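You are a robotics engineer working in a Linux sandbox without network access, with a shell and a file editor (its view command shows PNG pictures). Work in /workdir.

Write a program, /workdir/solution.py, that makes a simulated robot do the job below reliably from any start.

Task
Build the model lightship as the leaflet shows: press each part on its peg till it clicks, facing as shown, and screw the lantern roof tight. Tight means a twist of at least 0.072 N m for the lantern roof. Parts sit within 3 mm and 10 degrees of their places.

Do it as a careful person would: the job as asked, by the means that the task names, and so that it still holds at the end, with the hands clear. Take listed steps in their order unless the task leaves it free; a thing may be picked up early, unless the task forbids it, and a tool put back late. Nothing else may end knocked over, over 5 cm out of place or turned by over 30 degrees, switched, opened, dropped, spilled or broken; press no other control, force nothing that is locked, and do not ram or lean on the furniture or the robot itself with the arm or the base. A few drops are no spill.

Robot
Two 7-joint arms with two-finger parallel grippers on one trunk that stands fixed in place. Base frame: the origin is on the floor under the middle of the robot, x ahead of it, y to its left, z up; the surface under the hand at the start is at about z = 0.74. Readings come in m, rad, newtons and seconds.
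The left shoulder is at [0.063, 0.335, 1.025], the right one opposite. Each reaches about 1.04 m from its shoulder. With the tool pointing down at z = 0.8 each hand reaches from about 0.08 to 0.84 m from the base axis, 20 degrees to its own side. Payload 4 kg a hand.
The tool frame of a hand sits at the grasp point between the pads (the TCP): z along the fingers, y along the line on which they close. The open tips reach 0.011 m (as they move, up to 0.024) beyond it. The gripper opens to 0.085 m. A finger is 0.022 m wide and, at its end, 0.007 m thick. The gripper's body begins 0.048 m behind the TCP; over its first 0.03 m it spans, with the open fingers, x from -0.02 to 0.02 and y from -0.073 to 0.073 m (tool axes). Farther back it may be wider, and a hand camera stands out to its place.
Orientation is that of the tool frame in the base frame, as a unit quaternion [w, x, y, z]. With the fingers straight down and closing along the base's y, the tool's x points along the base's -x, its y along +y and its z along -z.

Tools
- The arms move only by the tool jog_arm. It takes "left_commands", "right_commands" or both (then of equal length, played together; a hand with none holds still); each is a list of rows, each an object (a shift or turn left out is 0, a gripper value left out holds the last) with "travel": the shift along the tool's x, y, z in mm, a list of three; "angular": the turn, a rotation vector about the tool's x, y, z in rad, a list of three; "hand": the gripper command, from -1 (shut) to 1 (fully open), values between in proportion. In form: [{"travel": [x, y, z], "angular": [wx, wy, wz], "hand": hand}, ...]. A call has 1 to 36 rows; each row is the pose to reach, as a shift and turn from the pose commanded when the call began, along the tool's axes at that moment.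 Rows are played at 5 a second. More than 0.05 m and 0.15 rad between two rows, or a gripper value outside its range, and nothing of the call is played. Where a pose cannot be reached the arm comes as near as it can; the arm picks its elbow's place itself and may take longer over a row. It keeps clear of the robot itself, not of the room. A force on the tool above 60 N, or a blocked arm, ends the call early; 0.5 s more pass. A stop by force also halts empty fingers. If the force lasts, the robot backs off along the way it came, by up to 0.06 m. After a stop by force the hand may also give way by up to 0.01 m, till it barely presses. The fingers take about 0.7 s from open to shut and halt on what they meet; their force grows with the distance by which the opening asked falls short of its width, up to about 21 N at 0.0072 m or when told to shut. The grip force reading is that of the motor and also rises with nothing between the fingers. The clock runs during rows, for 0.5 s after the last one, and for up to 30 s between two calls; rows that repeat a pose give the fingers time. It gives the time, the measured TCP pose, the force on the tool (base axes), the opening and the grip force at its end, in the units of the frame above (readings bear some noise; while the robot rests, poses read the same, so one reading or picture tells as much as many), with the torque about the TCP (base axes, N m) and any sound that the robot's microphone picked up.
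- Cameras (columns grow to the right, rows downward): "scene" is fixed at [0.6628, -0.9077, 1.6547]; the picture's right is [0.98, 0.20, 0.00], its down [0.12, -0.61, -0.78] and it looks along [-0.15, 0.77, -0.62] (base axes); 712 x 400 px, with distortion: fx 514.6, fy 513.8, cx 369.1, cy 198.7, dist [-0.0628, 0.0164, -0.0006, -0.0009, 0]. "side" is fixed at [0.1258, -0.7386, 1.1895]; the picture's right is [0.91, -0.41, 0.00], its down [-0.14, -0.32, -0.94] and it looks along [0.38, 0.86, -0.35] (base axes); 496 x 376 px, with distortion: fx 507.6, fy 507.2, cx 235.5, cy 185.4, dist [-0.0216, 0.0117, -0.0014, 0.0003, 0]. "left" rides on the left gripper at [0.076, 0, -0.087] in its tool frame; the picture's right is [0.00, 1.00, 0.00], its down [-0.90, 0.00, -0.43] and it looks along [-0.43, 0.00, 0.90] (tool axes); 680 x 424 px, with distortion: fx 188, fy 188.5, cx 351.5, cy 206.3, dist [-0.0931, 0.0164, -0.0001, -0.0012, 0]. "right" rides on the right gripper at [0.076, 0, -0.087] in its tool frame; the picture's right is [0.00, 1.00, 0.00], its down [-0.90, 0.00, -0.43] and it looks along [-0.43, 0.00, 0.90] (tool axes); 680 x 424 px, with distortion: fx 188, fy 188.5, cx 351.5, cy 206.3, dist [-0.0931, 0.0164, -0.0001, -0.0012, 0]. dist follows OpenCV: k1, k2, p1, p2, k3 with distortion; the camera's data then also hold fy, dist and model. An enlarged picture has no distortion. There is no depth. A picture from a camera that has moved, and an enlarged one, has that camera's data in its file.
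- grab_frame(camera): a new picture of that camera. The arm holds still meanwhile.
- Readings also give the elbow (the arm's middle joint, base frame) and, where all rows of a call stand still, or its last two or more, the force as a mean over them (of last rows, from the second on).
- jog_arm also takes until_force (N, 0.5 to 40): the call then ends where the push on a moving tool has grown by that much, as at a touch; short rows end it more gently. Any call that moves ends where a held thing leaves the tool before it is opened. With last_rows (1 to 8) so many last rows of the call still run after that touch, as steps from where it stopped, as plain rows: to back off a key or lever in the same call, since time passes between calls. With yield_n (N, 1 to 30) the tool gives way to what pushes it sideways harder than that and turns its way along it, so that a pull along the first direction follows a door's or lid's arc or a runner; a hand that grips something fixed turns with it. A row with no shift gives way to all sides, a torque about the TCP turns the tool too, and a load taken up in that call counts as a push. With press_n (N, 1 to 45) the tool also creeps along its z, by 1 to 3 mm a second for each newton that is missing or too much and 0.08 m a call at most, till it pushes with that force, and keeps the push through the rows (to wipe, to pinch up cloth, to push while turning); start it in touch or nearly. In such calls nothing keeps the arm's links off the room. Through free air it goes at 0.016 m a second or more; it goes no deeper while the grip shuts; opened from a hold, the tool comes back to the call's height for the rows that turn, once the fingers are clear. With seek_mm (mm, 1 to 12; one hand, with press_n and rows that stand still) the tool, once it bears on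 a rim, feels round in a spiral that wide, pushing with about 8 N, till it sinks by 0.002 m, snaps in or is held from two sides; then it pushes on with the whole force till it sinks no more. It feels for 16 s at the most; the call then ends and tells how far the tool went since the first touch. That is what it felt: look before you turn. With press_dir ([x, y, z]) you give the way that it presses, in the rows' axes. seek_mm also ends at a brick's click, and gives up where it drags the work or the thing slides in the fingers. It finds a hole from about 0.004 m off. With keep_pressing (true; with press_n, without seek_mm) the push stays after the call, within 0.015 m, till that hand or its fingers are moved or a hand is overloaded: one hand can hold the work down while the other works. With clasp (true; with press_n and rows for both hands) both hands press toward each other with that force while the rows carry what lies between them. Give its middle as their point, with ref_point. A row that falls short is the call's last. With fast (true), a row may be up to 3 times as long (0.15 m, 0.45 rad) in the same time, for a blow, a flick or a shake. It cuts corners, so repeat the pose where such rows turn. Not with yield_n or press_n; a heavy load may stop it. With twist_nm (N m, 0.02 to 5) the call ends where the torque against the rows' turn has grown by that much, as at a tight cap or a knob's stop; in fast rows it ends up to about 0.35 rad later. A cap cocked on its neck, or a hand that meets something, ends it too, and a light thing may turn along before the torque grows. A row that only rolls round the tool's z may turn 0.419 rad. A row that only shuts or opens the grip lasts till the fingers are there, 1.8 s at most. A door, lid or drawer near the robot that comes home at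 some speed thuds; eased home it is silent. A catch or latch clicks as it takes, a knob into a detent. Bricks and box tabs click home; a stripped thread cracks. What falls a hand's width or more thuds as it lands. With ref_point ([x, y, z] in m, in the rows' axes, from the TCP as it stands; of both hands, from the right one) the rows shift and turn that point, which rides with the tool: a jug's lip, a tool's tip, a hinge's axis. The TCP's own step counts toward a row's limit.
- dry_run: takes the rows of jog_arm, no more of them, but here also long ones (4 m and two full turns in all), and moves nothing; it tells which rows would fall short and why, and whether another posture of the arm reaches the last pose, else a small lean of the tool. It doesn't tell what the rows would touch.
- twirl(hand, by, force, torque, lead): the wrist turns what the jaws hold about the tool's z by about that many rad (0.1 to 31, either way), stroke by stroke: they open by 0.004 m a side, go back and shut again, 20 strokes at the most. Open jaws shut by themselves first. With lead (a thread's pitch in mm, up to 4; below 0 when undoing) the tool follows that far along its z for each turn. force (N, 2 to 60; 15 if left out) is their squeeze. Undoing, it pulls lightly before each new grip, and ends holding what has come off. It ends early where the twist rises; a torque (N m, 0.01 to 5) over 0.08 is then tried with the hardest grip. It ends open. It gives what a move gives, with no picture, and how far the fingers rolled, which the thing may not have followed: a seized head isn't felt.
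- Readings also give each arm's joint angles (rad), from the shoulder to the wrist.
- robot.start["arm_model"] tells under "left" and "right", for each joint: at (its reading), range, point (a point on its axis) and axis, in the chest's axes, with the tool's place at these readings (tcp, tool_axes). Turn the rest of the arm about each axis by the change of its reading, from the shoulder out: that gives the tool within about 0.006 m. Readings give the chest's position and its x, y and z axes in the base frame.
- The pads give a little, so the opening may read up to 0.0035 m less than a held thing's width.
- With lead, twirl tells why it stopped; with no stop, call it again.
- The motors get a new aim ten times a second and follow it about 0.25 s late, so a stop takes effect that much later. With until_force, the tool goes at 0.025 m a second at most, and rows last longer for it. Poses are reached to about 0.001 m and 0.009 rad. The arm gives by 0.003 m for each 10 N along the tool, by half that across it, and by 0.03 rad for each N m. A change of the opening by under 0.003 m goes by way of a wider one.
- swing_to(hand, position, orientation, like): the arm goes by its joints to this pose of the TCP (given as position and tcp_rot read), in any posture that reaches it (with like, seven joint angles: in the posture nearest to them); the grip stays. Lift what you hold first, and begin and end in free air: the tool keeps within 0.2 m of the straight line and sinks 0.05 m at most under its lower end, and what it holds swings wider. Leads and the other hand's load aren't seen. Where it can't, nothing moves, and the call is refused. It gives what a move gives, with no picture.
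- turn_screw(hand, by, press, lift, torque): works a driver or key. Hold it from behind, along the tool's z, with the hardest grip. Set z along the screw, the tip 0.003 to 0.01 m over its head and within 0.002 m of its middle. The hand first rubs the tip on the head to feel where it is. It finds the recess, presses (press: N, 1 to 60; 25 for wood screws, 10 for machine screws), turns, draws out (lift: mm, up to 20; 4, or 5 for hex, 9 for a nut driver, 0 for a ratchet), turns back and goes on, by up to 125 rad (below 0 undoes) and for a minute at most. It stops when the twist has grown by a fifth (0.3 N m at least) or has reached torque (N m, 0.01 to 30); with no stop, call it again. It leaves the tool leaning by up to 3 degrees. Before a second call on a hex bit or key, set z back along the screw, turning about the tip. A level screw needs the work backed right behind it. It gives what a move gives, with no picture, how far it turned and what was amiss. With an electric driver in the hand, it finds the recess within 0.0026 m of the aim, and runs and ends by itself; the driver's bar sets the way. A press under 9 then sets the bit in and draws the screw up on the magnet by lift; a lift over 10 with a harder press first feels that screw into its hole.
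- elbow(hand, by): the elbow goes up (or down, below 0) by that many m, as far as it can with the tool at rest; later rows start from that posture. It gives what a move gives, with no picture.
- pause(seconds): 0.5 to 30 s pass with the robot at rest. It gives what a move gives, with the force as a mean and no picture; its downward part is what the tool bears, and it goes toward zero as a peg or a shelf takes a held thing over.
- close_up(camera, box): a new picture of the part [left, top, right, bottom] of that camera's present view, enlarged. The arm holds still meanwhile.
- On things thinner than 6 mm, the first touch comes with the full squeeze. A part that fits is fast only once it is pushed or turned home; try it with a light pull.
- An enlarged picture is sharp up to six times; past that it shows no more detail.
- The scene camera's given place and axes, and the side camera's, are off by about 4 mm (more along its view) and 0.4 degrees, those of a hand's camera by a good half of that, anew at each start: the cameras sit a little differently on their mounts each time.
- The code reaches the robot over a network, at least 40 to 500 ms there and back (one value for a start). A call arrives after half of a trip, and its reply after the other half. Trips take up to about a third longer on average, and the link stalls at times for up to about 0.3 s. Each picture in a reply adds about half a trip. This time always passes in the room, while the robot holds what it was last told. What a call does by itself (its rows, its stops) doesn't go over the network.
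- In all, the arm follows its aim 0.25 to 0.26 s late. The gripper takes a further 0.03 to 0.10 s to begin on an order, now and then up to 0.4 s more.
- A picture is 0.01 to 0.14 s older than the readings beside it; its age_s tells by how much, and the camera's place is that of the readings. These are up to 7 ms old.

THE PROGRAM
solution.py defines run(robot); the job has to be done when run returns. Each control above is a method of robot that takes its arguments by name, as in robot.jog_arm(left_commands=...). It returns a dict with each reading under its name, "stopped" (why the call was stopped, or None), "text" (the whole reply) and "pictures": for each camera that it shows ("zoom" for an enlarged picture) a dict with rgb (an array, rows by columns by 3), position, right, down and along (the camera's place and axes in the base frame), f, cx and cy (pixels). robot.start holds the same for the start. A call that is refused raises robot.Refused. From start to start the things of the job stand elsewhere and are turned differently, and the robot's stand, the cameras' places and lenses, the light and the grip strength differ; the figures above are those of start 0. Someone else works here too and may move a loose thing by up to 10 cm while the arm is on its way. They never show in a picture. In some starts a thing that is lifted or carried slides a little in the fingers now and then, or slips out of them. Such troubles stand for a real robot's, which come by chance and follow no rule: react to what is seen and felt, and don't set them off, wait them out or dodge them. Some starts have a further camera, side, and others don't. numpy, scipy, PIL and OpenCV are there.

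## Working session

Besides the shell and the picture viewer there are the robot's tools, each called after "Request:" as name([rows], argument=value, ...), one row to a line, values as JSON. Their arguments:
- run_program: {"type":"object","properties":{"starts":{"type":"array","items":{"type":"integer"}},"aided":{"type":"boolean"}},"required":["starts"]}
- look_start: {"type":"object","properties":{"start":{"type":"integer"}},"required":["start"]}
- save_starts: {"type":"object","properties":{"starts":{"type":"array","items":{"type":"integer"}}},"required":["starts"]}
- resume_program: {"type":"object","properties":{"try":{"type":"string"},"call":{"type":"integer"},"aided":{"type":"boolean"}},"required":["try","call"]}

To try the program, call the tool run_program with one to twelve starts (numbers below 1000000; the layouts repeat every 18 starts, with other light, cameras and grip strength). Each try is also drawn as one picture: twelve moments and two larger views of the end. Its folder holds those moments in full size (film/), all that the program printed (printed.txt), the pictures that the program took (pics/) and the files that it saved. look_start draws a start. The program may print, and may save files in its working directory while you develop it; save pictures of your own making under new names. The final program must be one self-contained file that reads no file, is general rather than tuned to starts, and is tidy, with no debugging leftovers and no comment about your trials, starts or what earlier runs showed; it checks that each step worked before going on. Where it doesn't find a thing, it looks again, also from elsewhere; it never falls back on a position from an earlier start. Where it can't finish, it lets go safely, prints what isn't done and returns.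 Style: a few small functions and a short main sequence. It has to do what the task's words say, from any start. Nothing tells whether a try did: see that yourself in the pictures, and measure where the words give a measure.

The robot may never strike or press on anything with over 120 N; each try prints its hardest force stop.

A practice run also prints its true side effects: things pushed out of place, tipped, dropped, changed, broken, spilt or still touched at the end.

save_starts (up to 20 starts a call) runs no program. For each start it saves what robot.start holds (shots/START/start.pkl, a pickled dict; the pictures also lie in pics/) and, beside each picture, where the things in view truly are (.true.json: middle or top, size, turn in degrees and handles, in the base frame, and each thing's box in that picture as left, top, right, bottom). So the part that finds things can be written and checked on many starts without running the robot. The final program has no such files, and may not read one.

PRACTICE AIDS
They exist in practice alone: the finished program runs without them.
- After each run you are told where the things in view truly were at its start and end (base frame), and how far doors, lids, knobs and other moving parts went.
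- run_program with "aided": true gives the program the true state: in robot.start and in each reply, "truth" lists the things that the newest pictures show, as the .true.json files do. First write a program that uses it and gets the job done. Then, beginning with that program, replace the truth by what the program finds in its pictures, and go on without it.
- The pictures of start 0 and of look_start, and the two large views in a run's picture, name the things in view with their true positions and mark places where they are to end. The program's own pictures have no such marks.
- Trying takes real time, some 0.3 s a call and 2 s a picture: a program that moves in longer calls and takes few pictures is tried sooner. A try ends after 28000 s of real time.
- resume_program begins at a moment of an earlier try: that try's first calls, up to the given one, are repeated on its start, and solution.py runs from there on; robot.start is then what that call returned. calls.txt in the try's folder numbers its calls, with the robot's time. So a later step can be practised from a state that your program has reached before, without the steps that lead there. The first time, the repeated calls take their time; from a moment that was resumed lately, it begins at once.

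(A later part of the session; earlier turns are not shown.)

```bash
cd /workdir; cat src/a_geom.py src/b_models.py
```

```text
from contextlib import suppress
from dataclasses import dataclass, replace
from functools import lru_cache, partial
from itertools import product
from operator import attrgetter, itemgetter

import cv2
import numpy as np
from scipy.spatial import ConvexHull, cKDTree
from scipy.spatial.transform import Rotation

MM = 0.001
TABLE = 0.74


# ---------------------------------------------------------------- poses

def pose(position=(0, 0, 0), turn=(0, 0, 0)):
    """A 4x4 pose from a position and a rotation vector or matrix."""
    T = np.eye(4)
    T[:3, :3] = turn if np.ndim(turn) == 2 else Rotation.from_rotvec(turn).as_matrix()
    T[:3, 3] = position
    return T


def upright(position, yaw=0.0):
    return pose(position, (0, 0, yaw))


def apply(T, points):
    return np.asarray(points) @ T[:3, :3].T + T[:3, 3]


def inverse(T):
    return pose(-T[:3, :3].T @ T[:3, 3], T[:3, :3].T)


def rotvec(T):
    return Rotation.from_matrix(T[:3, :3]).as_rotvec()


def yaw_of(T):
    return np.arctan2(T[1, 0], T[0, 0])


def lean_of(T):
    return np.arccos(np.clip(T[2, 2], -1, 1))


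def wrap(angle, period=2 * np.pi):
    return (angle + period / 2) % period - period / 2


def nudged(T, step):
    """T shifted by step[:3] and turned about its own origin by step[3:] (base axes)."""
    return pose(T[:3, 3] + step[:3], pose(turn=step[3:])[:3, :3] @ T[:3, :3])


# ---------------------------------------------------------------- shapes (sizes in mm)

def lathe(colour, *profile, at=(0, 0, 0), axis="z", sides=32):
    """A convex solid of revolution from (radius, height) pairs."""
    a = np.arange(sides) * 2 * np.pi / sides
    points = np.vstack([np.c_[r * np.cos(a), r * np.sin(a), np.full(sides, h)] for r, h in profile])
    return colour, np.roll(points, {"z": 0, "x": 1, "y": 2}[axis], axis=1) + at


def circle(radius, z):
    """A mere line: the rim of a hole, a band or a rail."""
    return lathe("line", (radius, z), (radius, z + 0.01))


def block(colour, length, width, low, high, at=(0, 0), corner=0.0, bevel=0.0):
    """A box with rounded upright corners and a bevelled top."""
    a = np.concatenate([np.linspace(0, np.pi / 2, 5) + k * np.pi / 2 for k in range(4)])
    signs = np.repeat([[1, 1], [-1, 1], [-1, -1], [1, -1]], 5, axis=0)
    rings = [np.c_[signs * (np.array([length, width]) / 2 - corner - inset) + corner * np.c_[np.cos(a), np.sin(a)] + at,
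                   np.full(20, z)] for inset, z in ((0, low), (0, high - bevel), (bevel, high))]
    return colour, np.vstack(rings)


def slab(colour, *layers):
    """A convex solid through (half outline, height) layers, mirrored about its long axis."""
    return colour, np.array([(x, side * y, z) for outline, z in layers for x, y in outline for side in (1, -1)], float)


def shifted(solids, offset):
    return [(colour, points + offset) for colour, points in solids]


def thinned(rows, most):
    return rows if len(rows) <= most else rows[np.linspace(0, len(rows) - 1, most).astype(int)]


class Shape:
    """Coloured convex solids, with points on their edges and faces to compare with pictures."""

    def __init__(self, *solids):
        hulls = [ConvexHull(points * MM) for _, points in solids]
        painted = [(colour, self.skin_points(hull)) for hull, (colour, _) in zip(hulls, solids) if colour != "line"]
        self.solids = solids
        self.colours = sorted({colour for colour, _ in solids})
        self.edges = np.vstack([self.edge_points(hull) for hull in hulls])
        self.skin = np.vstack([np.c_[skin, np.full(len(skin), self.colours.index(colour))]
                               [(colour != "glass") | (np.abs(skin[:, 5]) < 0.5)] for colour, skin in painted])
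        self.opaque = [(np.unique(hull.equations.round(7), axis=0), hull.min_bound, hull.max_bound)
                       for hull, (colour, _) in zip(hulls, solids) if colour not in ("glass", "line")]
        corners = np.vstack([hull.points for hull in hulls])
        self.corners = corners[ConvexHull(corners).vertices]
        self.low, self.high = corners.min(0), corners.max(0)
        self.middle, self.radius = (self.low + self.high) / 2, np.linalg.norm(self.high - self.low) / 2
        self.spread = np.linalg.norm(corners[:, :2], axis=1).max()
        self.centre = np.average([self.centroid(hull) for hull in hulls], 0, [hull.volume for hull in hulls])
        self.grain = max(2 * MM, min(self.spread / 9, np.min(self.high - self.low) / 5))

    @staticmethod
    def centroid(hull):
        inside = hull.points.mean(0)
        faces = hull.points[hull.simplices] - inside
        return inside + np.average(faces.sum(1) / 4, 0, np.abs(np.linalg.det(faces)))

    @staticmethod
    def edge_points(hull):
        """Rows of point, direction, the normals of the two faces that meet there, and a lot number."""
        face, corner = np.nonzero(hull.neighbors > np.arange(len(hull.neighbors))[:, None])
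        normals = np.c_[hull.equations[face, :3], hull.equations[hull.neighbors[face, corner], :3]]
        a, b = (hull.points[hull.simplices[face, (corner + k) % 3]] for k in (1, 2))
        length = np.linalg.norm(b - a, axis=1)
        counts = np.ceil(length / MM).astype(int) * (np.sum(normals[:, :3] * normals[:, 3:], axis=1) < 0.9999)
        i = np.repeat(np.arange(len(counts)), counts)
        share = (np.arange(len(i)) - (counts.cumsum() - counts)[i] + 0.5) / counts[i]
        lots = np.arange(len(i)) * 0.618 % 1 * MM * counts[i] / length[i]
        return np.c_[a[i] + (b - a)[i] * share[:, None], (b - a)[i] / length[i, None], normals[i], lots]

    @staticmethod
    def skin_points(hull):
        """Rows of point and normal, spread evenly over the faces."""
        corners = hull.points[hull.simplices]
        areas = np.linalg.norm(np.cross(corners[:, 1] - corners[:, 0], corners[:, 2] - corners[:, 0]), axis=1).cumsum()
        count = int(np.clip(areas[-1] / 2 / (2 * MM) ** 2, 8, 6000))
        faces = np.searchsorted(areas, (np.arange(count) + 0.5) / count * areas[-1])
        shares = np.random.default_rng(0).dirichlet([1, 1, 1], count)
        return np.c_[np.einsum("nk,nkj->nj", shares, corners[faces]), hull.equations[faces, :3]]

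    def hides(self, points, eye, grow=-0.2 * MM):
        """Which points lie in or behind this shape as seen from the eye (all in its own frame)."""
        hidden = np.zeros(len(points), bool)
        sight = eye - points + 1e-9
        for planes, low, high in self.opaque:
            ends = (low - MM - points) / sight, (high + MM - points) / sight
            near = np.flatnonzero(~hidden & (np.maximum(np.minimum(*ends).max(1), 0) < np.maximum(*ends).min(1)))
            rate = sight[near] @ planes[:, :3].T + 1e-12
            way = (grow - points[near] @ planes[:, :3].T - planes[:, 3]) / rate
            hidden[near] = np.where(rate < 0, way, 0).max(1).clip(0) < np.where(rate > 0, way, 1).min(1).clip(None, 1)
        return hidden

    def gap(self, points):
        """How near the points (in its own frame) come to this shape; below zero inside it."""
        gaps = [(points @ planes[:, :3].T + planes[:, 3]).max(1).min(initial=1.0) for planes, _, _ in self.opaque]
        return min(gaps, default=1.0)

    def outline(self, eye):
        """Points and directions on the outline and the sharp edges that face the eye."""
        e = self.edges
        sight = eye - e[:, :3]
        front = [np.einsum("ij,ij->i", sight, e[:, k:k + 3]) > 0 for k in (6, 9)]
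        sharp = np.einsum("ij,ij->i", e[:, 6:9], e[:, 9:12]) < 0.6
        e = e[(front[0] != front[1]) | (front[0] & sharp)]
        sight = eye - e[:, :3]
        return e[np.linalg.norm(np.cross(sight, e[:, 3:6]), axis=1) > e[:, 12] * np.linalg.norm(sight, axis=1), :6]

    def faces(self, eye):
        """Skin points that face the eye, about evenly spread in its picture."""
        sight = eye - self.skin[:, :3]
        facing = np.einsum("ij,ij->i", sight, self.skin[:, 3:6]) / np.linalg.norm(sight, axis=1)
        return self.skin[facing > 0.1 + 0.8 * (np.arange(len(facing)) * 0.618 % 1)]


# ---------------------------------------------------------------- the kit and the gripper (sizes in mm)

def round_peg(radius, low, high, x, y=0):
    return lathe("grey", (radius, low), (radius, high - 1), (radius - 0.7, high), at=(x, y, 0), sides=16)


def flat_peg(length, width, low, high, x, y=0):
    return block("grey", length, width, low, high, at=(x, y), bevel=0.7)


def cowl(colour, *profile):
    return lathe(colour, *profile, axis="x", at=(0, 0, 25.55))


SHEER = np.c_[[-188.7, -183.7, -170.6, -150, -110, -50, 20, 70, 110, 145, 172, 189],
              [6.05, 17, 29.1, 37.1, 41.5, 42.9, 43, 39.9, 32.8, 23.2, 11.5, 2]]
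DECK = np.c_[[-186.7, -182, -169.5, -149.5, -109.9, -50, 19.9, 69.8, 109.6, 144.3, 171.1, 187],
             [5.6, 15.8, 27.4, 35.1, 39.5, 40.9, 41, 37.9, 30.8, 21.3, 9.7, 0.9]]
HULL = Shape(
    block("black", 420.3, 134.4, 0, 10.5, corner=24.6, bevel=1.5), block("sea", 412.7, 126.3, 10, 13.8, corner=22),
    slab("red", (SHEER * [0.94, 0.84], 11), (SHEER, 49.9)), slab("wood", (DECK, 48), (DECK, 50)),
    round_peg(2.93, 50, 61.7, -168.7), round_peg(2.93, 50, 61.7, 111.2), round_peg(5.5, 50, 60.8, 24.5),
    round_peg(2.8, 13.8, 21.2, 170.7, -44.6), flat_peg(30, 9.8, 50, 57.8, -56), flat_peg(4.6, 9.3, 50, 56.7, 146.8),
    *[flat_peg(13.4, 4, 50, 55.3, -128.6, side * 19.9) for side in (1, -1)],
    *[flat_peg(4.4, 4.4, 50, 57.2, 71.8, side * 20.2) for side in (1, -1)])
DECKS = (13.8, 50, 72)
LEAFLET = Shape(slab("white", ([(0, 210), (196, 210)], 0), ([(0, 210)], 3), ([(150, 210), (154, 210)], 265)))
RACK = Shape(block("wood", 90, 26, 0, 6))
BOAT = np.array([(end * x, y) for end in (1, -1) for x, y in ((22.4, 1.3), (19.1, 4.2), (12.3, 6.6), (4.5, 7.8))])


@dataclass(frozen=True, eq=False)
class Kind:
    """A kind of part: its shape, the turn after which it looks alike (0 if round), and how to hold it.

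    A grip is the direction in which the fingers close, the width there and its middle along the part's x.
    The finger tips go as low as the first of the heights that is free. A fallen part is a kind of its own,
    whose top leans over toward its x; turned back by the lean, it drops onto its foot or at least its side.
    """
    name: str
    shape: Shape
    period: float
    grips: tuple
    heights: tuple
    lean: float = 0.0


WINDLASS = Kind("windlass", Shape(
    block("black", 16, 24, 0, 10.4, corner=3),
    lathe("black", (5, -2.6), (6, -1.6), (6, 1.6), (5, 2.6), axis="y", at=(0, 0, 14.1)),
    lathe("black", (3.1, -11), (3.1, 11), axis="y", at=(0, 0, 14.1)),
    *[lathe("black", (1.2, end * 5.6), (5, end * 12), axis="y", at=(0, 0, 14.1)) for end in (1, -1)]),
    np.pi, ((0, 16, 0), (90, 24, 0)), (3,))
DECKHOUSE = Kind("deckhouse", Shape(
    block("white", 84, 40, 0, 21, corner=3), block("sage", 83.6, 39.6, 20, 22, corner=3),
    flat_peg(4.4, 4.4, 21, 28.3, -30), round_peg(3.75, 21, 29.7, -4), flat_peg(8, 10.5, 21, 29.3, 26)),
    2 * np.pi, ((90, 40, 0),), (4,))
VENTILATOR = Kind("ventilator", Shape(
    lathe("white", (6.5, 0), (6.5, 21.7)), cowl("white", (3, -6.45), (5.45, -3), (6.2, 1.4), (5.2, 6.1)),
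    cowl("white", (4.4, -4.3), (8, 7.1))),
    2 * np.pi, ((0, 13.6, 0.3), (90, 13, -8)), (11,))
LIFEBOAT = Kind("lifeboat", Shape(
    slab("orange", (BOAT * [0.76, 0.8], 0), (BOAT, 12.5), (BOAT * [0.82, 0.3], 15)), block("brown", 14, 4.2, -0.05, 1)),
    np.pi, ((90, 15.6, 0),), (3,))
HORN = Kind("fog horn", Shape(
    lathe("blue", (6.5, 0), (6.5, 21.2)), cowl("blue", (3, 6.5), (5.5, 3), (6, -6.1), (5, -11)),
    cowl("blue", (3.1, -0.2), (8.9, -12))),
    2 * np.pi, ((0, 18.5, -2.75), (90, 13, 6.5)), (11,))
FUNNEL = Kind("funnel", Shape(
    lathe("yellow", (9.5, 0), (9.5, 33.5)), lathe("black", (9.5, 33.5), (9.5, 41.2)),
    lathe("tan", (9.5, 41.2), (9.5, 41.8)), lathe("black", (7.7, 41), (7.7, 42.2))),
    0, ((0, 19, 0),), (16, 24))
WHEELHOUSE = Kind("wheelhouse", Shape(
    block("brown", 23, 31, 0, 21, corner=2), block("white", 26, 34, 20, 22, corner=1)),
    np.pi, ((90, 34, 0), (0, 26, 0)), (4,))
TOWER = Kind("light tower", Shape(
    lathe("red", (15.3, 0), (10.3, 69)), lathe("white", (13.35, 28), (11.97, 47)),
    lathe("grey", (4.85, 68), (4.85, 76)), lathe("grey", (1.95, 75), (1.95, 107))),
    0, ((0, 24.5, 0),), (40, 52))
GALLERY = Kind("railed gallery", Shape(
    lathe("black", (23, 0), (23, 3.8)), lathe("black", (10, 3), (10, 6.5)), circle(5.6, 6.5), circle(23, 11.2)),
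    0, ((0, 46, 0),), (2,))
LENS = Kind("beacon lens", Shape(
    lathe("yellow", (6, 0), (7.9, 4), (7.9, 15), (6, 19)), lathe("black", (2.3, 18), (2.3, 19.1))),
    0, ((0, 15.6, 0),), (9,))
SLEEVE = Kind("lantern sleeve", Shape(
    lathe("glass", (12.7, 0), (12.7, 26)), circle(12.7, 0), circle(12.7, 24)),
    0, ((0, 25, 0),), (14,))
ROOF = Kind("lantern roof", Shape(
    lathe("red", (14.8, 0), (14.8, 9.1), (4, 19.2)), lathe("red", (4, 18), (2.9, 24))),
    0, ((0, 29.6, 0),), (2,))
BUOY = Kind("buoy", Shape(
    lathe("green", (9, 0), (9, 10.7), (3, 27.6)), lathe("green", (2.9, 26), (2.9, 31.7))),
    0, ((0, 18, 0),), (3,))
MAST = Kind("mast", Shape(
    lathe("tan", (7, 0), (7, 17.6)), lathe("tan", (3.2, 17), (1.85, 107.7)), lathe("white", (6, 77.6), (6, 83.7))),
    0, ((0, 12, 0),), (66,))

# The leaflet's steps: a part and where its foot ends in the hull's frame. All parts face the bow.
STEPS = [
    (WINDLASS, (146.8, 0, 50)), (DECKHOUSE, (-56, 0, 50)),
    (VENTILATOR, (71.8, 20.2, 50)), (VENTILATOR, (71.8, -20.2, 50)),
    (LIFEBOAT, (-128.6, 19.9, 50)), (LIFEBOAT, (-128.6, -19.9, 50)),
    (HORN, (-86, 0, 72)), (FUNNEL, (-60, 0, 72)), (WHEELHOUSE, (-30, 0, 72)), (TOWER, (24.5, 0, 50)),
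    (GALLERY, (24.5, 0, 120)), (LENS, (24.5, 0, 126.8)), (SLEEVE, (24.5, 0, 124)), (ROOF, (24.5, 0, 150)),
    (BUOY, (170.7, -44.6, 13.8)), (MAST, (-168.7, 0, 50)), (MAST, (111.2, 0, 50))]
SLIDING = (GALLERY, LENS, SLEEVE)
# The deckhouse and its parts are pressed from above: the fingers' opening, and the x and height of the spot.
CROWNS = {HORN: (0, 3, 31), FUNNEL: (0, 0, 42), WHEELHOUSE: (0, 0, 22), DECKHOUSE: (28, -4, 22)}
PLAINEST_FIRST = (DECKHOUSE, MAST, GALLERY, WHEELHOUSE, LIFEBOAT, ROOF, TOWER, LENS, FUNNEL, BUOY, HORN, VENTILATOR,
                  WINDLASS, SLEEVE)


def alike(kind, T):
    """The poses in which the part stands just as it does at T."""
    return [T @ pose(turn=(0, 0, yaw)) for yaw in np.arange(0, 6.28, kind.period or np.pi / 12)]


def steadiness(shape, way=(1, 0, 0)):
    """How far the shape can be tipped, that way or back, before it falls over."""
    feet = (shape.corners[shape.corners[:, 2] < 0.3 * MM] - shape.centre) @ way
    return np.arctan2(min(feet.max(), -feet.min()), shape.centre[2])


@lru_cache(maxsize=None)
def fallen(kind):
    """A kind for each of the other ways in which the part can lie still."""
    planes = ConvexHull(kind.shape.corners - kind.shape.centre).equations
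    kinds, known = [], [(0, 0, 1), (0, 0, -1 if kind in (LENS, SLEEVE) else 1)]
    for plane in planes[np.argsort(-planes[:, 3])]:
        up, height = -plane[:3], -plane[3]
        if (planes @ [*(-height * up), 1]).max() < 1e-6 and np.max(known @ up) < 0.975:
            known += [apply(T, up) for T in alike(kind, np.eye(4))]
            across = np.cross(up, [0, 0, 1]) + [1e-4, 0, 0]
            across /= np.linalg.norm(across)
            turn = np.array([np.cross(across, up), across, up])
            rest = pose(([0, 0, height] - turn @ kind.shape.centre) / MM, turn)
            shape = Shape(*[(colour, apply(rest, points)) for colour, points in kind.shape.solids])
            x, y = shape.skin[:, :2].T / MM
            grips = [(90, np.ptp(y[np.abs(x - at) < 7]), at) for at in sorted(np.arange(x.min(), x.max(), 2.5), key=abs)]
            grips = tuple(grip for grip in grips if grip[1] > 10)
            lean = lean_of(rest) - max(steadiness(kind.shape, np.cross(across, [0, 0, 1])) - 0.4, 0)
            if lean > 1.75:
                lean = 1.75 if kind in (GALLERY, DECKHOUSE) else 1.2
            if steadiness(shape) > 0.15:
                heights = (1.5, *np.arange(4, shape.high[2] / MM - 8, 6))
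                kinds.append(Kind(kind.name, shape, 2 * np.pi, grips, heights, lean))
    return kinds


def tip_of(opening):
    """How far the finger tips reach beyond the TCP at this opening."""
    return np.sqrt(0.0571 ** 2 - (opening / 2 - 0.0049) ** 2) - 0.032


@lru_cache(maxsize=None)
def fingers(opening_mm):
    """The fingers with their links, in the tool's frame."""
    w, tip = opening_mm / 2, tip_of(opening_mm * MM) / MM
    pad = (w, tip), (w + 8, tip), (w + 8, tip - 38), (w, tip - 38)
    knuckle = (w + 5, tip - 17), (w + 14, tip - 24), (w + 32, tip - 47), (w + 32, tip - 57), (w + 2, tip - 50)
    links = (w + 2, tip - 42), (w + 14, tip - 40), (w + 32, tip - 50), (70, -90), (25, -90), (7, -77)
    return Shape(*[("black", np.array([(x, side * y, z) for x in (half, -half) for y, z in outline]))
                   for half, outline in ((11, pad), (13.5, knuckle), (19.5, links)) for side in (1, -1)])


PAD = [(side * (6 + 4.9 * np.cos(a)), 6 + 4.9 * np.sin(a)) for side in (1, -1) for a in np.linspace(0, np.pi / 2, 7)]
OPEN_PADS = Shape(*[("black", np.array([(x, side * y, z) for x, z in PAD + [(10.9, -26.4), (-10.9, -26.4)] for y in ys]))
                    for side in (1, -1) for ys in ((42.6, 44.1), (42.6, 49.25))])
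WRIST = Shape(block("black", 62, 76, -150, -63, corner=15), lathe("white", (47, -360), (47, -125), sides=12),
              block("black", 38, 34, -125, -80, at=(82, 0)), block("black", 125, 40, -135, -108, at=(2, 0)),
              block("black", 30, 40, -135, -82, at=(-47, 0)), block("white", 60, 96, -170, -128, at=(56, 0)))
```

```bash
cd /workdir; cat src/d_hand.py
```

```text
# ---------------------------------------------------------------- moving a hand

UPPER_ARM, FOREARM, WRIST_TO_TCP, FULL_OPENING = 0.421, 0.314, 0.309, 0.085
CAMERA = pose([0.0758, 0, -0.0868], [-0.3488, -0.3488, 1.5427])
TUCK = [0.2, 0, 0.4, 0, -0.3, 0, 0.2]  # a change of the joints that swivels the elbow to the right


class Mishap(Exception):
    """Something did not go as planned, and calls for a fresh look and another go."""


def pointing(heading, tilt=0.0):
    """The tool pointing down with its camera toward the heading, the fingers tilted that way."""
    return Rotation.from_euler("ZXY", [heading, np.pi, tilt]).as_matrix()


def raised(T, by):
    return pose(T[:3, 3] + [0, 0, by], T[:3, :3])


class Hand:
    """One arm with its gripper, its camera and the part that it holds."""

    def __init__(self, robot, side):
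        self.robot, self.side, self.sign = robot, side, 1 if side == "left" else -1
        self.shoulder = np.array(robot.start["chest position"]) + robot.start["arm_model"][side]["point"][1]
        self.home, self.other_home = (pose([0.36, 0.36 * s - 0.02, 1.08], pointing(0)) for s in (self.sign, -self.sign))
        self.lens, self.mount, self.cast, self.bias = robot.start["pictures"][side], None, None, np.zeros(6)
        self.part, self.held, self.grasp, self.heard = None, None, None, ""
        self.note(robot.start)

    def note(self, reply):
        w, x, y, z = reply[self.side + "_tcp_rot"]
        self.reading = pose(reply[self.side + "_position"], Rotation.from_quat([x, y, z, w]).as_matrix())
        self.opening, self.reply = reply[self.side + "_opening"], reply
        self.heard += str(reply.get("heard") or "")
        if self.part:
            self.part.pose = self.tool @ self.held
            if self.opening < 2 * MM:
                raise Mishap(f"the {self.part.kind.name} slipped out of the fingers")
        return reply["stopped"]

    @property
    def tool(self):
        return nudged(self.reading, self.bias)

    def hold(self, part, T):
        """Take note that the hand holds this part, at that pose."""
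        self.part, part.pose, self.held = part, T, inverse(self.tool) @ T
        self.grasp.tool = inverse(self.held)

    def fingers(self):
        return fingers(round(self.opening / MM)), self.tool

    def bearing(self, tool):
        """The direction from the shoulder to the wrist, and the wrist's offset from the shoulder."""
        arm = apply(tool, [0, 0, -WRIST_TO_TCP]) - self.shoulder
        return np.arctan2(arm[1], arm[0]), arm

    def forearm(self, tool):
        """The forearm's axes in this pose, with the elbow up."""
        bearing, arm = self.bearing(tool)
        span = np.linalg.norm(arm)
        bend = np.arccos(np.clip((FOREARM ** 2 + span ** 2 - UPPER_ARM ** 2) / (2 * FOREARM * span), -1, 1))
        return Rotation.from_euler("ZY", [bearing, bend - np.arcsin(arm[2] / span)]).as_matrix()

    def strain(self, tool):
        """How near the arm is to a limit, or to the other arm at its home, in this pose: 1 and more is too much."""
        x, y, z = (self.forearm(tool).T @ tool[:3, :3]).T
        arm, other = self.bearing(tool)[1], (self.other_home[:3, 3] - self.shoulder)[:2]
        apart = min(np.linalg.norm(other - arm[:2] * min(1, other @ arm[:2] / (arm[:2] @ arm[:2]))),
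                    np.linalg.norm((self.other_home - tool)[:2, 3]))
        flex, twist, roll = np.arccos(z[0]), np.arctan2(z[1], -z[2]), np.arctan2(y[0], x[0])
        return max(abs(np.linalg.norm(arm) - 0.495) / 0.232, abs(flex - 1.05) / 0.92, abs(twist) / 1.3,
                   abs(roll) / 2.75, 0.23 / (apart + MM), 0.2 / max(arm[0] + self.shoulder[0], MM))

    def swing(self, tool, like):
        """Go to the pose by the joints, in the posture nearest to those angles, if the arm can."""
        x, y, z, w = Rotation.from_matrix(tool[:3, :3]).as_quat().tolist()
        with suppress(self.robot.Refused):
            self.note(self.robot.swing_to(hand=self.side, position=tool[:3, 3].tolist(), orientation=[w, x, y, z], like=like))

    def unfold(self):
        """Swing home, into the posture with the elbow up."""
        self.swing(self.home, [0.15 + 0.05 * self.sign, 0.2, 0.1 + 0.1 * self.sign, 1.6, 0, 1.35, 0])

    def mind_elbow(self, ahead, wall):
        """Tuck the elbow in if it would near the wall on the left in that pose; raise it if it has swung aside."""
        top, top_ahead = (apply(T, [0, 0, -WRIST_TO_TCP]) - FOREARM * self.forearm(T)[:, 0] for T in (self.tool, ahead))
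        aside, spare = self.reply[self.side + "_elbow"] - top, wall - 0.115 - top_ahead[1]
        if aside[1] > spare:
            self.swing(self.reading, np.add(self.reply[self.side + "_joint angles"], TUCK).tolist())
            trace("tuck", hand=self, aside=aside, top=top)  #D
        elif np.linalg.norm(aside) > 0.11 and spare > 0:
            self.note(self.robot.elbow(hand=self.side, by=0.2))

    def between(self, a, b, step=45 * MM):
        """Poses along the straight way from a to b; the wrist rolls the way round that it can."""
        ends = []
        for T in (a, b):
            axis = np.cross([0, 0, -1], T[:3, 2])
            lean = axis / np.sinc(np.arccos(np.clip(-T[2, 2], -1, 1)) / np.pi)
            bearing = self.bearing(T)[0]
            ends.append(np.r_[T[:3, 3], lean, bearing + wrap(yaw_of(pose(turn=-lean) @ T) - bearing)])
        change = ends[1] - ends[0]
        count = int(max(np.linalg.norm(change[:3]) / step, np.linalg.norm(change[3:]) / 0.12)) + 1
        return [pose(p[:3], p[3:6]) @ pose(turn=pointing(p[6])) for p in np.linspace(*ends, count + 1)[1:]]

    def play(self, poses, opening=None, **options):
        """Go through the poses, a row each; returns why the arm stopped early, or None."""
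        grip = {} if opening is None else {"hand": float(np.clip(2 * opening / FULL_OPENING - 1, -1, 1))}
        for first in range(0, len(poses), 21):
            steps = [inverse(self.tool) @ T for T in poses[first:first + 21]]
            rows = [{"travel": (T[:3, 3] / MM).tolist(), "angular": rotvec(T).tolist(), **grip} for T in steps]
            if self.note(self.robot.jog_arm(**{self.side + "_commands": rows}, **options)):
                return self.reply["stopped"]
            if np.linalg.norm((self.tool - poses[first + len(rows) - 1])[:3, 3]) > 15 * MM:
                return "it fell short"
        return None

    def move(self, *targets, opening=None, step=45 * MM, **options):
        poses = []
        for a, b in zip((self.tool, *targets), targets):
            poses += self.between(a, b, step) + [b]
        return self.play(poses, opening, **options)

    def settle(self, target, point=(0, 0, 0), within=0.4 * MM):
        """Edge toward the target until that point of the tool stands over its place."""
        for _ in range(3):
            error = apply(target, point) - apply(self.tool, point)
            if np.linalg.norm(error[:2]) < within:
                break
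            self.play([pose(0.45 * error) @ self.tool])

    def grip(self, opening):
        self.play([self.tool], opening)

    def shoot(self, box):
        return self.robot.close_up(camera=self.side, box=box)["pictures"]["zoom"]

    def look(self, points):
        """An enlarged picture that takes in the points, with the arm at rest."""
        self.note(self.robot.pause(seconds=0.5))
        lens = self.lens
        q = apply(inverse(self.tool @ CAMERA @ self.mount), points)
        q = (q[:, :2] / q[:, 2:].clip(0.02)).clip(-1.6, 1.6)
        r2 = (q ** 2).sum(1, keepdims=True)
        pixels = q * (1 + lens["dist"][0] * r2 + lens["dist"][1] * r2 ** 2) * lens["f"] + [lens["cx"], lens["cy"]]
        size = np.array(lens["rgb"].shape[1::-1])
        half = size * np.clip((np.ptp(pixels, axis=0) / size).max(), 1 / 6, 0.9) / 2
        middle = ((pixels.min(0) + pixels.max(0)) / 2).clip(half, size - 1 - half)
        view = View(self.shoot(np.r_[middle - half, middle + half].round().astype(int).tolist()), self.mount, self.cast)
        self.bias = difference(view.given @ inverse(CAMERA), self.reading)
        self.note(self.reply | {"heard": None})
        return view

    def calibrate(self, of_table, of_fingers):
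        """Learn the camera's colour cast from the green mat, and how it sits on its mount from the open fingers."""
        chroma = np.vstack([View(picture).chroma[::4, ::4].reshape(-1, 3) for picture in of_table])
        green = chroma[(chroma[:, 0] < -0.2) & (chroma[:, 1] - chroma[:, 0] > 0.2), :2]
        self.cast = (*(np.median(green, 0) - [-0.345, -0.005]), 0) if len(green) > 3000 else (0, 0, 0)
        views = [View(picture) for picture in of_fingers]
        for view in views:
            view.camera = CAMERA
        shifts = lattice(9 * MM, 9 * MM, 9 * MM, step=MM)
        T = pose(shifts[edge_match(views, OPEN_PADS, np.eye(4), shifts, 0.7 * MM, ()).argmax()])
        T = fit(views, OPEN_PADS, T, leeway((3, 3, 3), (0.003,) * 3), reach=MM)
        self.mount = inverse(T @ CAMERA) @ CAMERA
```

```bash
cd /workdir; cat src/e_scene.py src/f_plan.py
```

```text
# ---------------------------------------------------------------- what stands where

MIDDLE, REACH, CELL = np.array([0.6, 0.1, 0]), (0.42, 0.56), 6 * MM


@dataclass(eq=False)
class Thing:
    shape: Shape
    pose: np.ndarray
    kind: Kind = None

    def box(self, margin):
        """The corners of a box round it."""
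        return apply(self.pose, list(product(*zip(self.shape.low - margin, self.shape.high + margin))))

    def resembles(self, other):
        return other.kind is self.kind and np.linalg.norm((other.pose - self.pose)[:3, 3]) < 0.01

    def points(self):
        return apply(self.pose, np.vstack([self.shape.skin[:, :3], self.shape.edges[::3, :3]]))

    def stands_on(self, spots, margin):
        """Which of the spots on the table it takes up."""
        return beneath(apply(self.pose, self.shape.corners), spots, margin)


def beneath(corners, spots, margin=0.0):
    """Which of the spots lie within the outline of those corners, as seen from above."""
    outline = ConvexHull(corners[:, :2]).equations
    return (spots[..., :2] @ outline[:, :2].T + outline[:, 2]).max(-1) < margin


def stances(kind, height):
    """The part standing at that height over the base frame's origin, turned every way that looks different."""
    return [upright((0, 0, height), yaw) for yaw in np.arange(0, max(kind.period - 0.01, 0.1), np.pi / 12)]


def locate(views, shape, guesses, reach):
    """The pose of a large thing on the table, from the best of several rough guesses."""
    poses = [fit(views, shape, sweep(views, shape, guess, reach, 0.05), standing()) for guess in guesses]
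    return max(poses, key=partial(likeness, views, shape))


class Scene:
    """The ship as built so far, the loose parts, and all else that is in the way."""

    def __init__(self):
        self.ship, self.leaflet = Thing(HULL, None), Thing(LEAFLET, None)
        self.steps, self.slack = list(STEPS), None
        self.parts, self.racks, self.false_finds, self.flops = [], [], [], []
        self.blocked, self.clutter, self.wall = None, None, None
        self.known, self.mishaps = False, 0

    def take_stock(self, views):
        """Find everything afresh in pictures of the whole table."""
        self.find_ship(views, upright(MIDDLE + [0, 0, TABLE], -np.pi / 2), 0.2, np.pi / 2)
        behind = [upright(self.ship.pose[:3, 3] + [0.13, 0, 0], yaw) for yaw in np.linspace(-0.4, 0.4, 9)]
        self.leaflet.pose = locate(views, LEAFLET, behind, (0.12, 0.14))
        if self.blocked is None:
            self.map_table(views)
        self.find_parts(views)
        self.known = True

    def find_ship(self, views, guess, reach, turn):
        rough = sweep(views, self.ship.shape, guess, (reach, reach), turn)
        T = locate(views, self.ship.shape, [rough, rough @ upright((0, 0, 0), np.pi)], (0.02, 0.02))
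        trace("located", views=views, T=T, scene=self)  #D
        if likeness(views, self.ship.shape, T) < 0.15:
            raise Mishap("the ship is not in sight")
        self.ship.pose = T

    def map_table(self, views):
        """Find where the table is bare, and put up points for the walls, cards and boxes that bound it."""
        shifts = lattice(*REACH, step=CELL)
        cells = (MIDDLE + shifts).reshape(len(np.unique(shifts[:, 1])), -1, 3)
        bare = np.max([view.probe(colour, np.array([MIDDLE + [0, 0, TABLE]]), shifts, CELL / 2)[0]
                       for view in views for colour in ("wood", "mat", "slate")], 0).reshape(cells.shape[:2]) > 0.6
        blocked = cv2.morphologyEx(np.uint8(~bare), cv2.MORPH_CLOSE, np.ones((3, 3)))
        self.blocked = cv2.morphologyEx(blocked, cv2.MORPH_OPEN, np.ones((9, 9))) > 0
        self.blocked |= self.leaflet.stands_on(cells, 0)
        near, self.wall = cells[0, self.blocked.mean(0) < 0.6, 0].min(), cells[self.blocked.mean(1) < 0.6, 0, 1].max()
        self.blocked |= cells[..., 0] < near
        things = self.blocked & ((cells[..., 0] > near + 0.03) | (cells[..., 1] > self.wall))
        things &= ~self.leaflet.stands_on(cells, 0.025)
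        _, labels, boxes, _ = cv2.connectedComponentsWithStats(np.uint8(things))
        long = boxes[:, cv2.CC_STAT_WIDTH] * CELL > 0.16
        tall = things & long[labels]
        for column, row, length, width, _ in boxes[~long]:  # the shaded far side of a box can pass for the mat
            things[row:row + width, column:column + length + 3] = True
        rim = things & ~cv2.erode(np.uint8(things), np.ones((3, 3))).astype(bool)
        layers = [cells[rim & (tall | (z < 0.09))] + [0, 0, TABLE + z] for z in np.arange(0, 0.45, 0.01)]
        self.clutter = np.vstack(layers + [cells[things & ~tall] + [0, 0, TABLE + 0.085]])

    def ways(self, kind):
        """The ways in which a part of this kind may stand: after a mishap it may have fallen over."""
        return [kind, *fallen(kind)] if self.mishaps or self.flops else [kind]

    def odds(self, way):
        """How likely a part is to stand that way; less so for each move that has failed with it."""
        return (0.8 if way.lean else 1) * 0.85 ** sum(move.part.kind is way for move in self.flops)

    def scan(self, views, ways, floors):
        """Where a part may stand in one of those ways on one of those floors, each find with its score."""
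        for way, floor in product(ways, floors):
            aboard = floor > RACK.high[2]
            possible = partial(self.aboard, floor) if aboard else self.vacant
            for score, T in search(views, way.shape, stances(way, TABLE + floor), MIDDLE, REACH, possible, most=4):
                if not aboard or self.ship.shape.gap(apply(inverse(self.ship.pose) @ T, [way.shape.middle])) > 3 * MM:
                    yield score * self.odds(way) * (0.8 if aboard else 1), Thing(way.shape, T, way)

    def finds(self, views, kind, count):
        """Where parts of this kind may be: standing, else fallen, and the next part even aboard or on its seat."""
        ways, is_next = self.ways(kind), kind is self.steps[0][0]
        finds = list(self.scan(views, [kind], [0] + [RACK.high[2]] * (kind is MAST)))
        if sum(score > 0.35 for score, _ in finds) < count or (is_next and self.flops):
            finds += self.scan(views, ways[1:], [0])
        if is_next and self.mishaps:
            finds += self.scan(views, ways, np.multiply(DECKS, MM))
            score = likeness(facing_views(views, self.seat()[:3, 3]), kind.shape, self.seat(), self.covers())
            finds.append((0.6 * score, Thing(kind.shape, self.seat(), kind)))
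        return finds

    def find_parts(self, views):
        """Search for all the parts still to be mounted; a find that a closer look did not bear out ranks low."""
        self.parts = []
        for kind in PLAINEST_FIRST:
            count = sum(kind is wanted for wanted, _ in self.steps)
            finds = [(score * 0.4 ** sum(map(part.resembles, self.false_finds)), part)
                     for score, part in (self.finds(views, kind, count) if count else ()) if score > 0.1 * 0.85 ** self.mishaps]
            trace("finds", finds=finds)  #D
            for _, part in sorted(finds, key=itemgetter(0), reverse=True):
                if len(self.loose(kind)) < count and not any(twin.stands_on(part.pose[:3, 3], 0) for twin in self.loose(kind)):
                    self.parts.append(part)
        masts = [part.pose[:3, 3] for part in self.loose(MAST)]
        if len(masts) == 2 and not self.racks:
            (x, y, _), (dx, dy, _) = np.mean(masts, 0), masts[1] - masts[0]
            self.racks = [Thing(RACK, upright((x, y, TABLE), np.arctan2(dy, dx)))]

    def loose(self, kind):
        return [part for part in self.parts if part.kind.name == kind.name]

    def aboard(self, floor, spots):
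        """At which of the spots the ship, its pegs aside, reaches just that high."""
        tops = np.zeros(len(spots))
        for colour, points in self.ship.shape.solids if self.ship.stands_on(spots, 0).any() else ():
            if colour != "grey":
                tops = np.maximum(tops, points[:, 2].max() * MM * beneath(apply(self.ship.pose, points * MM), spots))
        return np.abs(tops - floor) < MM

    def vacant(self, spots, margin=4 * MM, but=None):
        """Which of the spots are on the table and not taken up by anything known."""
        column, row = (np.round((spots - MIDDLE)[:, :2] / CELL) + np.array(self.blocked.shape[::-1]) // 2).astype(int).T
        vacant = ~self.blocked[row.clip(0, len(self.blocked) - 1), column.clip(0, self.blocked.shape[1] - 1)]
        for thing in self.things(but):
            if vacant.any() and np.linalg.norm((spots - thing.pose[:3, 3])[:, :2], axis=1).min() < 2 * thing.shape.radius + margin:
                vacant &= ~thing.stands_on(spots, margin)
        return vacant

    def free_spot(self, near, but):
        """A roomy spot on the table near that one."""
        spots = near + lattice(0.15, 0.2, step=0.01)
        taken = cKDTree(self.obstacles(but)[:, :2]).query(spots[:, :2])[0]
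        merit = np.minimum(taken, 0.08) - 0.15 * np.linalg.norm(spots - near, axis=1)
        merit -= sum(~self.vacant(spots + [dx, 0, 0], but=but) for dx in (-0.06, 0))
        return spots[merit.argmax()]

    def things(self, but=None):
        return [thing for thing in [self.ship, self.leaflet, *self.parts] if thing is not but]

    def obstacles(self, but=None):
        points = np.vstack([self.clutter] + [thing.points() for thing in self.things(but) + self.racks])
        return points[np.unique((points / (3 * MM)).round() @ [1e6, 1e3, 1], return_index=True)[1]]

    def covers(self, but=None):
        return [(thing.shape, thing.pose) for thing in self.things(but)]

    def skyline(self, but=None):
        """The height that clears everything that somebody might have moved."""
        return max(thing.pose[2, 3] + thing.shape.high[2] for thing in [self.ship, *self.parts] if thing is not but)

    def seat(self):
        """Where the next part belongs."""
        return self.ship.pose @ pose(np.multiply(self.steps[0][1], MM))

    def around_seat(self, peg):
        """The next part's peg, or else the rest of the ship, in the frame of the seat."""
        return Shape(*[(colour, points) for colour, points in shifted(self.ship.shape.solids, -np.array(self.steps[0][1]))
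                       if peg == (colour != "line" and np.linalg.norm(points[:, :2].mean(0)) < 3 < points[:, 2].max())])

    def peg(self):
        return self.around_seat(peg=True)

    def build(self, part):
        self.parts.remove(part)
        self.ship.shape = Shape(*self.ship.shape.solids, *shifted(part.shape.solids, self.steps.pop(0)[1]))
        self.mishaps = 0


# ---------------------------------------------------------------- choosing grips and ways

GENTLY = {"step": 5 * MM, "until_force": 5}
TILTS = np.radians(range(-40, 57, 8))
SKEWS = (0, 20, -20, 35, -35, 60, -60, 90)
YAWS = np.radians(range(0, 360, 15))
WHIM = np.random.default_rng(0)


@dataclass(eq=False)
class Grasp:
    """A way to hold a part: the tool's pose in the part's frame."""
    hand: Hand
    tool: np.ndarray
    widths: tuple
    opening: float
    cost: float


@dataclass(eq=False)
class Move:
    """A part's way from one pose to another in one grasp."""
    cost: float = np.inf
    part: Thing = None
    grasp: Grasp = None
    start: np.ndarray = None
    goal: np.ndarray = None
    final: bool = True


def pinch_cost(shape, tool, width):
    """What speaks against a grip of that width in this pose: pads that miss the shape, or close on a slope."""
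    x, y, z = apply(inverse(tool), thinned(np.vstack([shape.skin[:, :3], shape.edges[:, :3]]), 1500)).T
    depth = np.minimum(11 * MM - np.abs(x), tip_of(width) - z)
    outer, inner = (np.ptp(np.r_[0, y[depth > margin]]) for margin in (0, 2.5 * MM))
    return 8 * (outer > inner + 0.6 * MM) if inner > max(0.8 * width, 9 * MM) else np.inf


@lru_cache(maxsize=None)
def holds(kind, skew, side, tilt):
    """The cost, tool pose, width and span of the kind's grips at those angles.

    Of a fallen part's many grips, these are the best on each stretch and the best in which it can be stood up.
    """
    found = []
    for (rank, (closing, width, middle)), height in product(enumerate(kind.grips), kind.heights):
        turn = pointing(np.radians(closing + skew + side), tilt)
        tip = turn @ [8 * np.sin(tilt), 0, 5] + [middle, 0, 0]
        tip[2] = height + 11 * abs(np.sin(tilt))
        tool = pose(tip * MM - turn[:, 2] * tip_of(width * MM), turn)
        span = 2 * np.abs(kind.shape.corners @ turn[:, 1]).max() if skew or kind.lean else width * MM
        cost = 0.3 * abs(skew) + 12 * abs(tilt) + 0.1 * (height - kind.heights[0])
        cost += 0.3 * rank + pinch_cost(kind.shape, tool, width * MM) if kind.lean else 6 * rank
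        if cost < np.inf and WRIST.gap(apply(inverse(tool), kind.shape.edges[::5, :3])) > 3 * MM:
            found.append((cost, tool, width * MM, span))
    if not kind.lean:
        return found
    found.sort(key=itemgetter(0), reverse=True)
    clear = [hold for hold in found if not meets_table(stood_up(kind, (0, 0, TABLE)) @ hold[1], hold[2])]
    return [*{hold[1][0, 3] // (9 * MM): hold for hold in found}.values(), *clear[-1:]]


def grasps(kind, hands, skews=(0,), spares=(14, 7)):
    """The kind's grips, with the fingers tilted about their closing line or skewed about the upright (in degrees)."""
    for hand, skew, side, tilt, spare in product(hands, skews, (90, -90) if kind.period else (90,), TILTS, spares):
        for cost, tool, width, span in holds(kind, skew, side, tilt):
            if span + spare * MM < FULL_OPENING:
                yield Grasp(hand, tool, (0.65 * width, span + 4 * MM), span + spare * MM, cost + 0.2 * (spares[0] - spare))


def meets_table(tool, opening):
    jaws = fingers(round(opening / MM))
    return min(apply(tool, jaws.corners)[:, 2].min(), apply(tool, WRIST.corners)[:, 2].min() - 5 * MM) < TABLE - MM


def room(tool, opening, points):
    """How far the hand, in this pose, keeps from the points; none if it meets the table."""
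    if meets_table(tool, opening):
        return 0
    local = apply(inverse(tool), points)
    local = local[(np.abs(local[:, :2]) < 0.13).all(1) & (local[:, 2] < 0.05)]
    return min(fingers(round(opening / MM)).gap(local), WRIST.gap(local))


def screened(tool, spot, points):
    """Whether any of the points stands between the camera and the spot."""
    sight = (tool @ CAMERA)[:3, 3] - spot
    shares = ((points - spot) @ sight / (sight @ sight)).clip(0.2, 1)
    return (np.linalg.norm(points - spot - shares[:, None] * sight, axis=1) < 9 * MM).any()


def repeats(tool, flops):
    """How much a pick-up with the tool in this pose is like those of the failed moves."""
    changes = [inverse(tool) @ move.start @ move.grasp.tool for move in flops]
    return sum(abs(np.diag(T).prod()) ** 3 for T in changes if np.linalg.norm(T[:3, 3]) < 0.02)


def best_stance(grasp, poses, points, flops=()):
    """Of the part's poses, the one at which this grasp is easiest, and its cost."""
    strains = [max(grasp.hand.strain(raised(T @ grasp.tool, z)) for z in (0, 0.06)) for T in poses]
    foot = poses[0][2, 3] if lean_of(poses[0]) < 0.5 else TABLE
    points = points[(points[:, 2] > foot + MM) & (np.abs(points[:, :2] - poses[0][:2, 3]) < 0.35).all(1)]
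    best = np.inf, poses[np.argmin(strains)]
    for i in np.argsort(strains):
        tool = poses[i] @ grasp.tool
        cost = 3 * strains[i] ** 8 + 0.3 * abs(wrap(yaw_of(tool) - grasp.hand.bearing(tool)[0]))
        if strains[i] < 1 and cost < best[0]:
            gap = min(room(raised(tool, z), grasp.opening, points) for z in (0, 15 * MM, 40 * MM))
            cost += max(0, 9 - gap / MM) ** 2 * 0.2 if gap > MM else np.inf
            cost += 1.5 * screened(raised(tool, 0.05), poses[i][:3, 3], points) + 5 * repeats(tool, flops)
            best = min(best, (cost, poses[i]), key=itemgetter(0))
    return best


def plan_move(choices, part, start, goals, points, flops=()):
    """The cheapest way to take a part from the start to one of the goals in one of those grasps."""
    best = Move()
    for grasp in sorted(choices, key=attrgetter("cost")):
        if grasp.cost >= best.cost:
            break
        pick = best_stance(grasp, alike(part.kind, start), points, flops)
        if grasp.cost + pick[0] < best.cost:
            place = best_stance(grasp, goals, points)
            best = min(best, Move(grasp.cost + pick[0] + place[0], part, grasp, pick[1], place[1]), key=attrgetter("cost"))
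    return best


def stood_up(kind, spot, yaw=0.0):
    """The pose on that spot from which a fallen part comes to stand on its foot."""
    turn = pose(turn=(0, -kind.lean, 0))
    return upright(spot, yaw) @ raised(turn, -apply(turn, kind.shape.corners)[:, 2].min())


def plan(hands, scene, part):
    """The part's next move: onto the ship, up if it has fallen, or first to a handier spot on the table."""
    kind, points, spot = part.kind, scene.obstacles(part), scene.free_spot(np.array([0.38, 0, TABLE]), part)
    ends = [stood_up(kind, spot, yaw) for yaw in YAWS] if kind.lean else alike(kind, scene.seat())
    whim = 3 * max(scene.mishaps - 1, 0)
    choices = [replace(grasp, cost=grasp.cost + whim * WHIM.random()) for grasp in grasps(kind, hands)
               if not meets_table(ends[0] @ grasp.tool, grasp.opening)]
    direct = replace(plan_move(choices, part, part.pose, ends, points, scene.flops), final=not kind.lean)
    if direct.cost < 9 + 12 * kind.lean + whim:
        return direct
    stops = [upright(spot, yaw) for yaw in np.arange(0, kind.period or 0.1, np.pi / 6)]
    onward = [plan_move(choices, part, stop, ends, points).cost for stop in stops]
    goals = [T for stop, cost in zip(stops, onward) if cost < min(onward) + 1 for T in alike(kind, stop)]
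    choices = grasps(kind, hands, skews=SKEWS if kind.period else (0,))
    relay = plan_move(choices, part, part.pose, goals, points, scene.flops) if goals else Move()
    return min(direct, replace(relay, cost=relay.cost + min(onward) + 4, final=False), key=attrgetter("cost"))


def clearance(hand, tool, points):
    """How far the hand and its load keep from the points in that pose, up to 1 cm; below zero out of reach."""
    gaps = [0.01, room(tool, hand.opening, points), 0.2 * (1.05 - hand.strain(tool))]
    if hand.part:
        gaps.append(hand.part.shape.gap(apply(inverse(tool @ hand.held), points)))
    return min(gaps)


def route(hand, scene, target):
    """The stops on a way to the target: over everything if the arm reaches so high, else round the tallest things."""
    body = hand.fingers()[0].corners
    body = np.vstack([body, apply(hand.held, hand.part.shape.corners)]) if hand.part else body
    points, floor = scene.obstacles(hand.part), scene.skyline(hand.part) + 12 * MM
    inside = pose([0.42, (hand.tool[1, 3] + target[1, 3]) / 2, 0], pointing(hand.bearing(target)[0]))
    best = -np.inf, None
    for height, stops in product(floor + np.r_[0:0.17:0.02, -0.02:TABLE + 0.02 - floor:-0.02], ([], [inside])):
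        way = [raised(T, max(0, height - apply(T, body)[:, 2].min())) for T in [hand.tool, *stops, target]]
        poses = [T for a, b in zip(way, way[1:]) for T in hand.between(a, b, 20 * MM)]
        gap = min(clearance(hand, T, points[points[:, 2] > height - 12 * MM]) for T in poses)
        best = max(best, (gap - MM * bool(best[1]), way), key=itemgetter(0))
        if gap > 8 * MM:
            return way
    print("no clear way %.1f" % (best[0] / MM))  #D
    return best[1]


def travel(hand, scene, target, opening=None):
    """Go up, across and down to the target, with an eye on the elbow while aloft."""
    way = route(hand, scene, target)
    poses = [T for a, b in zip(way, way[1:]) for T in hand.between(a, b)]
    stopped = way[0][2, 3] > hand.tool[2, 3] + MM and hand.move(way[0])
    while poses and not stopped:
        hand.mind_elbow(poses[:12][-1], scene.wall)
        count = int(np.clip((scene.wall - 0.07 - hand.reply[hand.side + "_elbow"][1]) / 0.018, 3, 12))
        leg, poses = poses[:count], poses[count:]
        stopped = hand.play([*leg, leg[-1]], opening)
    if not stopped:
        hand.mind_elbow(target, scene.wall)
    if stopped or hand.move(target, **GENTLY):
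        hand.move(raised(hand.tool, 0.03))
        raise Mishap(f"the {hand.side} arm was stopped on its way")


def park(hands, scene):
    for hand in hands:
        if scene.wall and np.linalg.norm(difference(hand.tool, hand.home)) > 0.05:
            travel(hand, scene, hand.home)
            hand.unfold()
```

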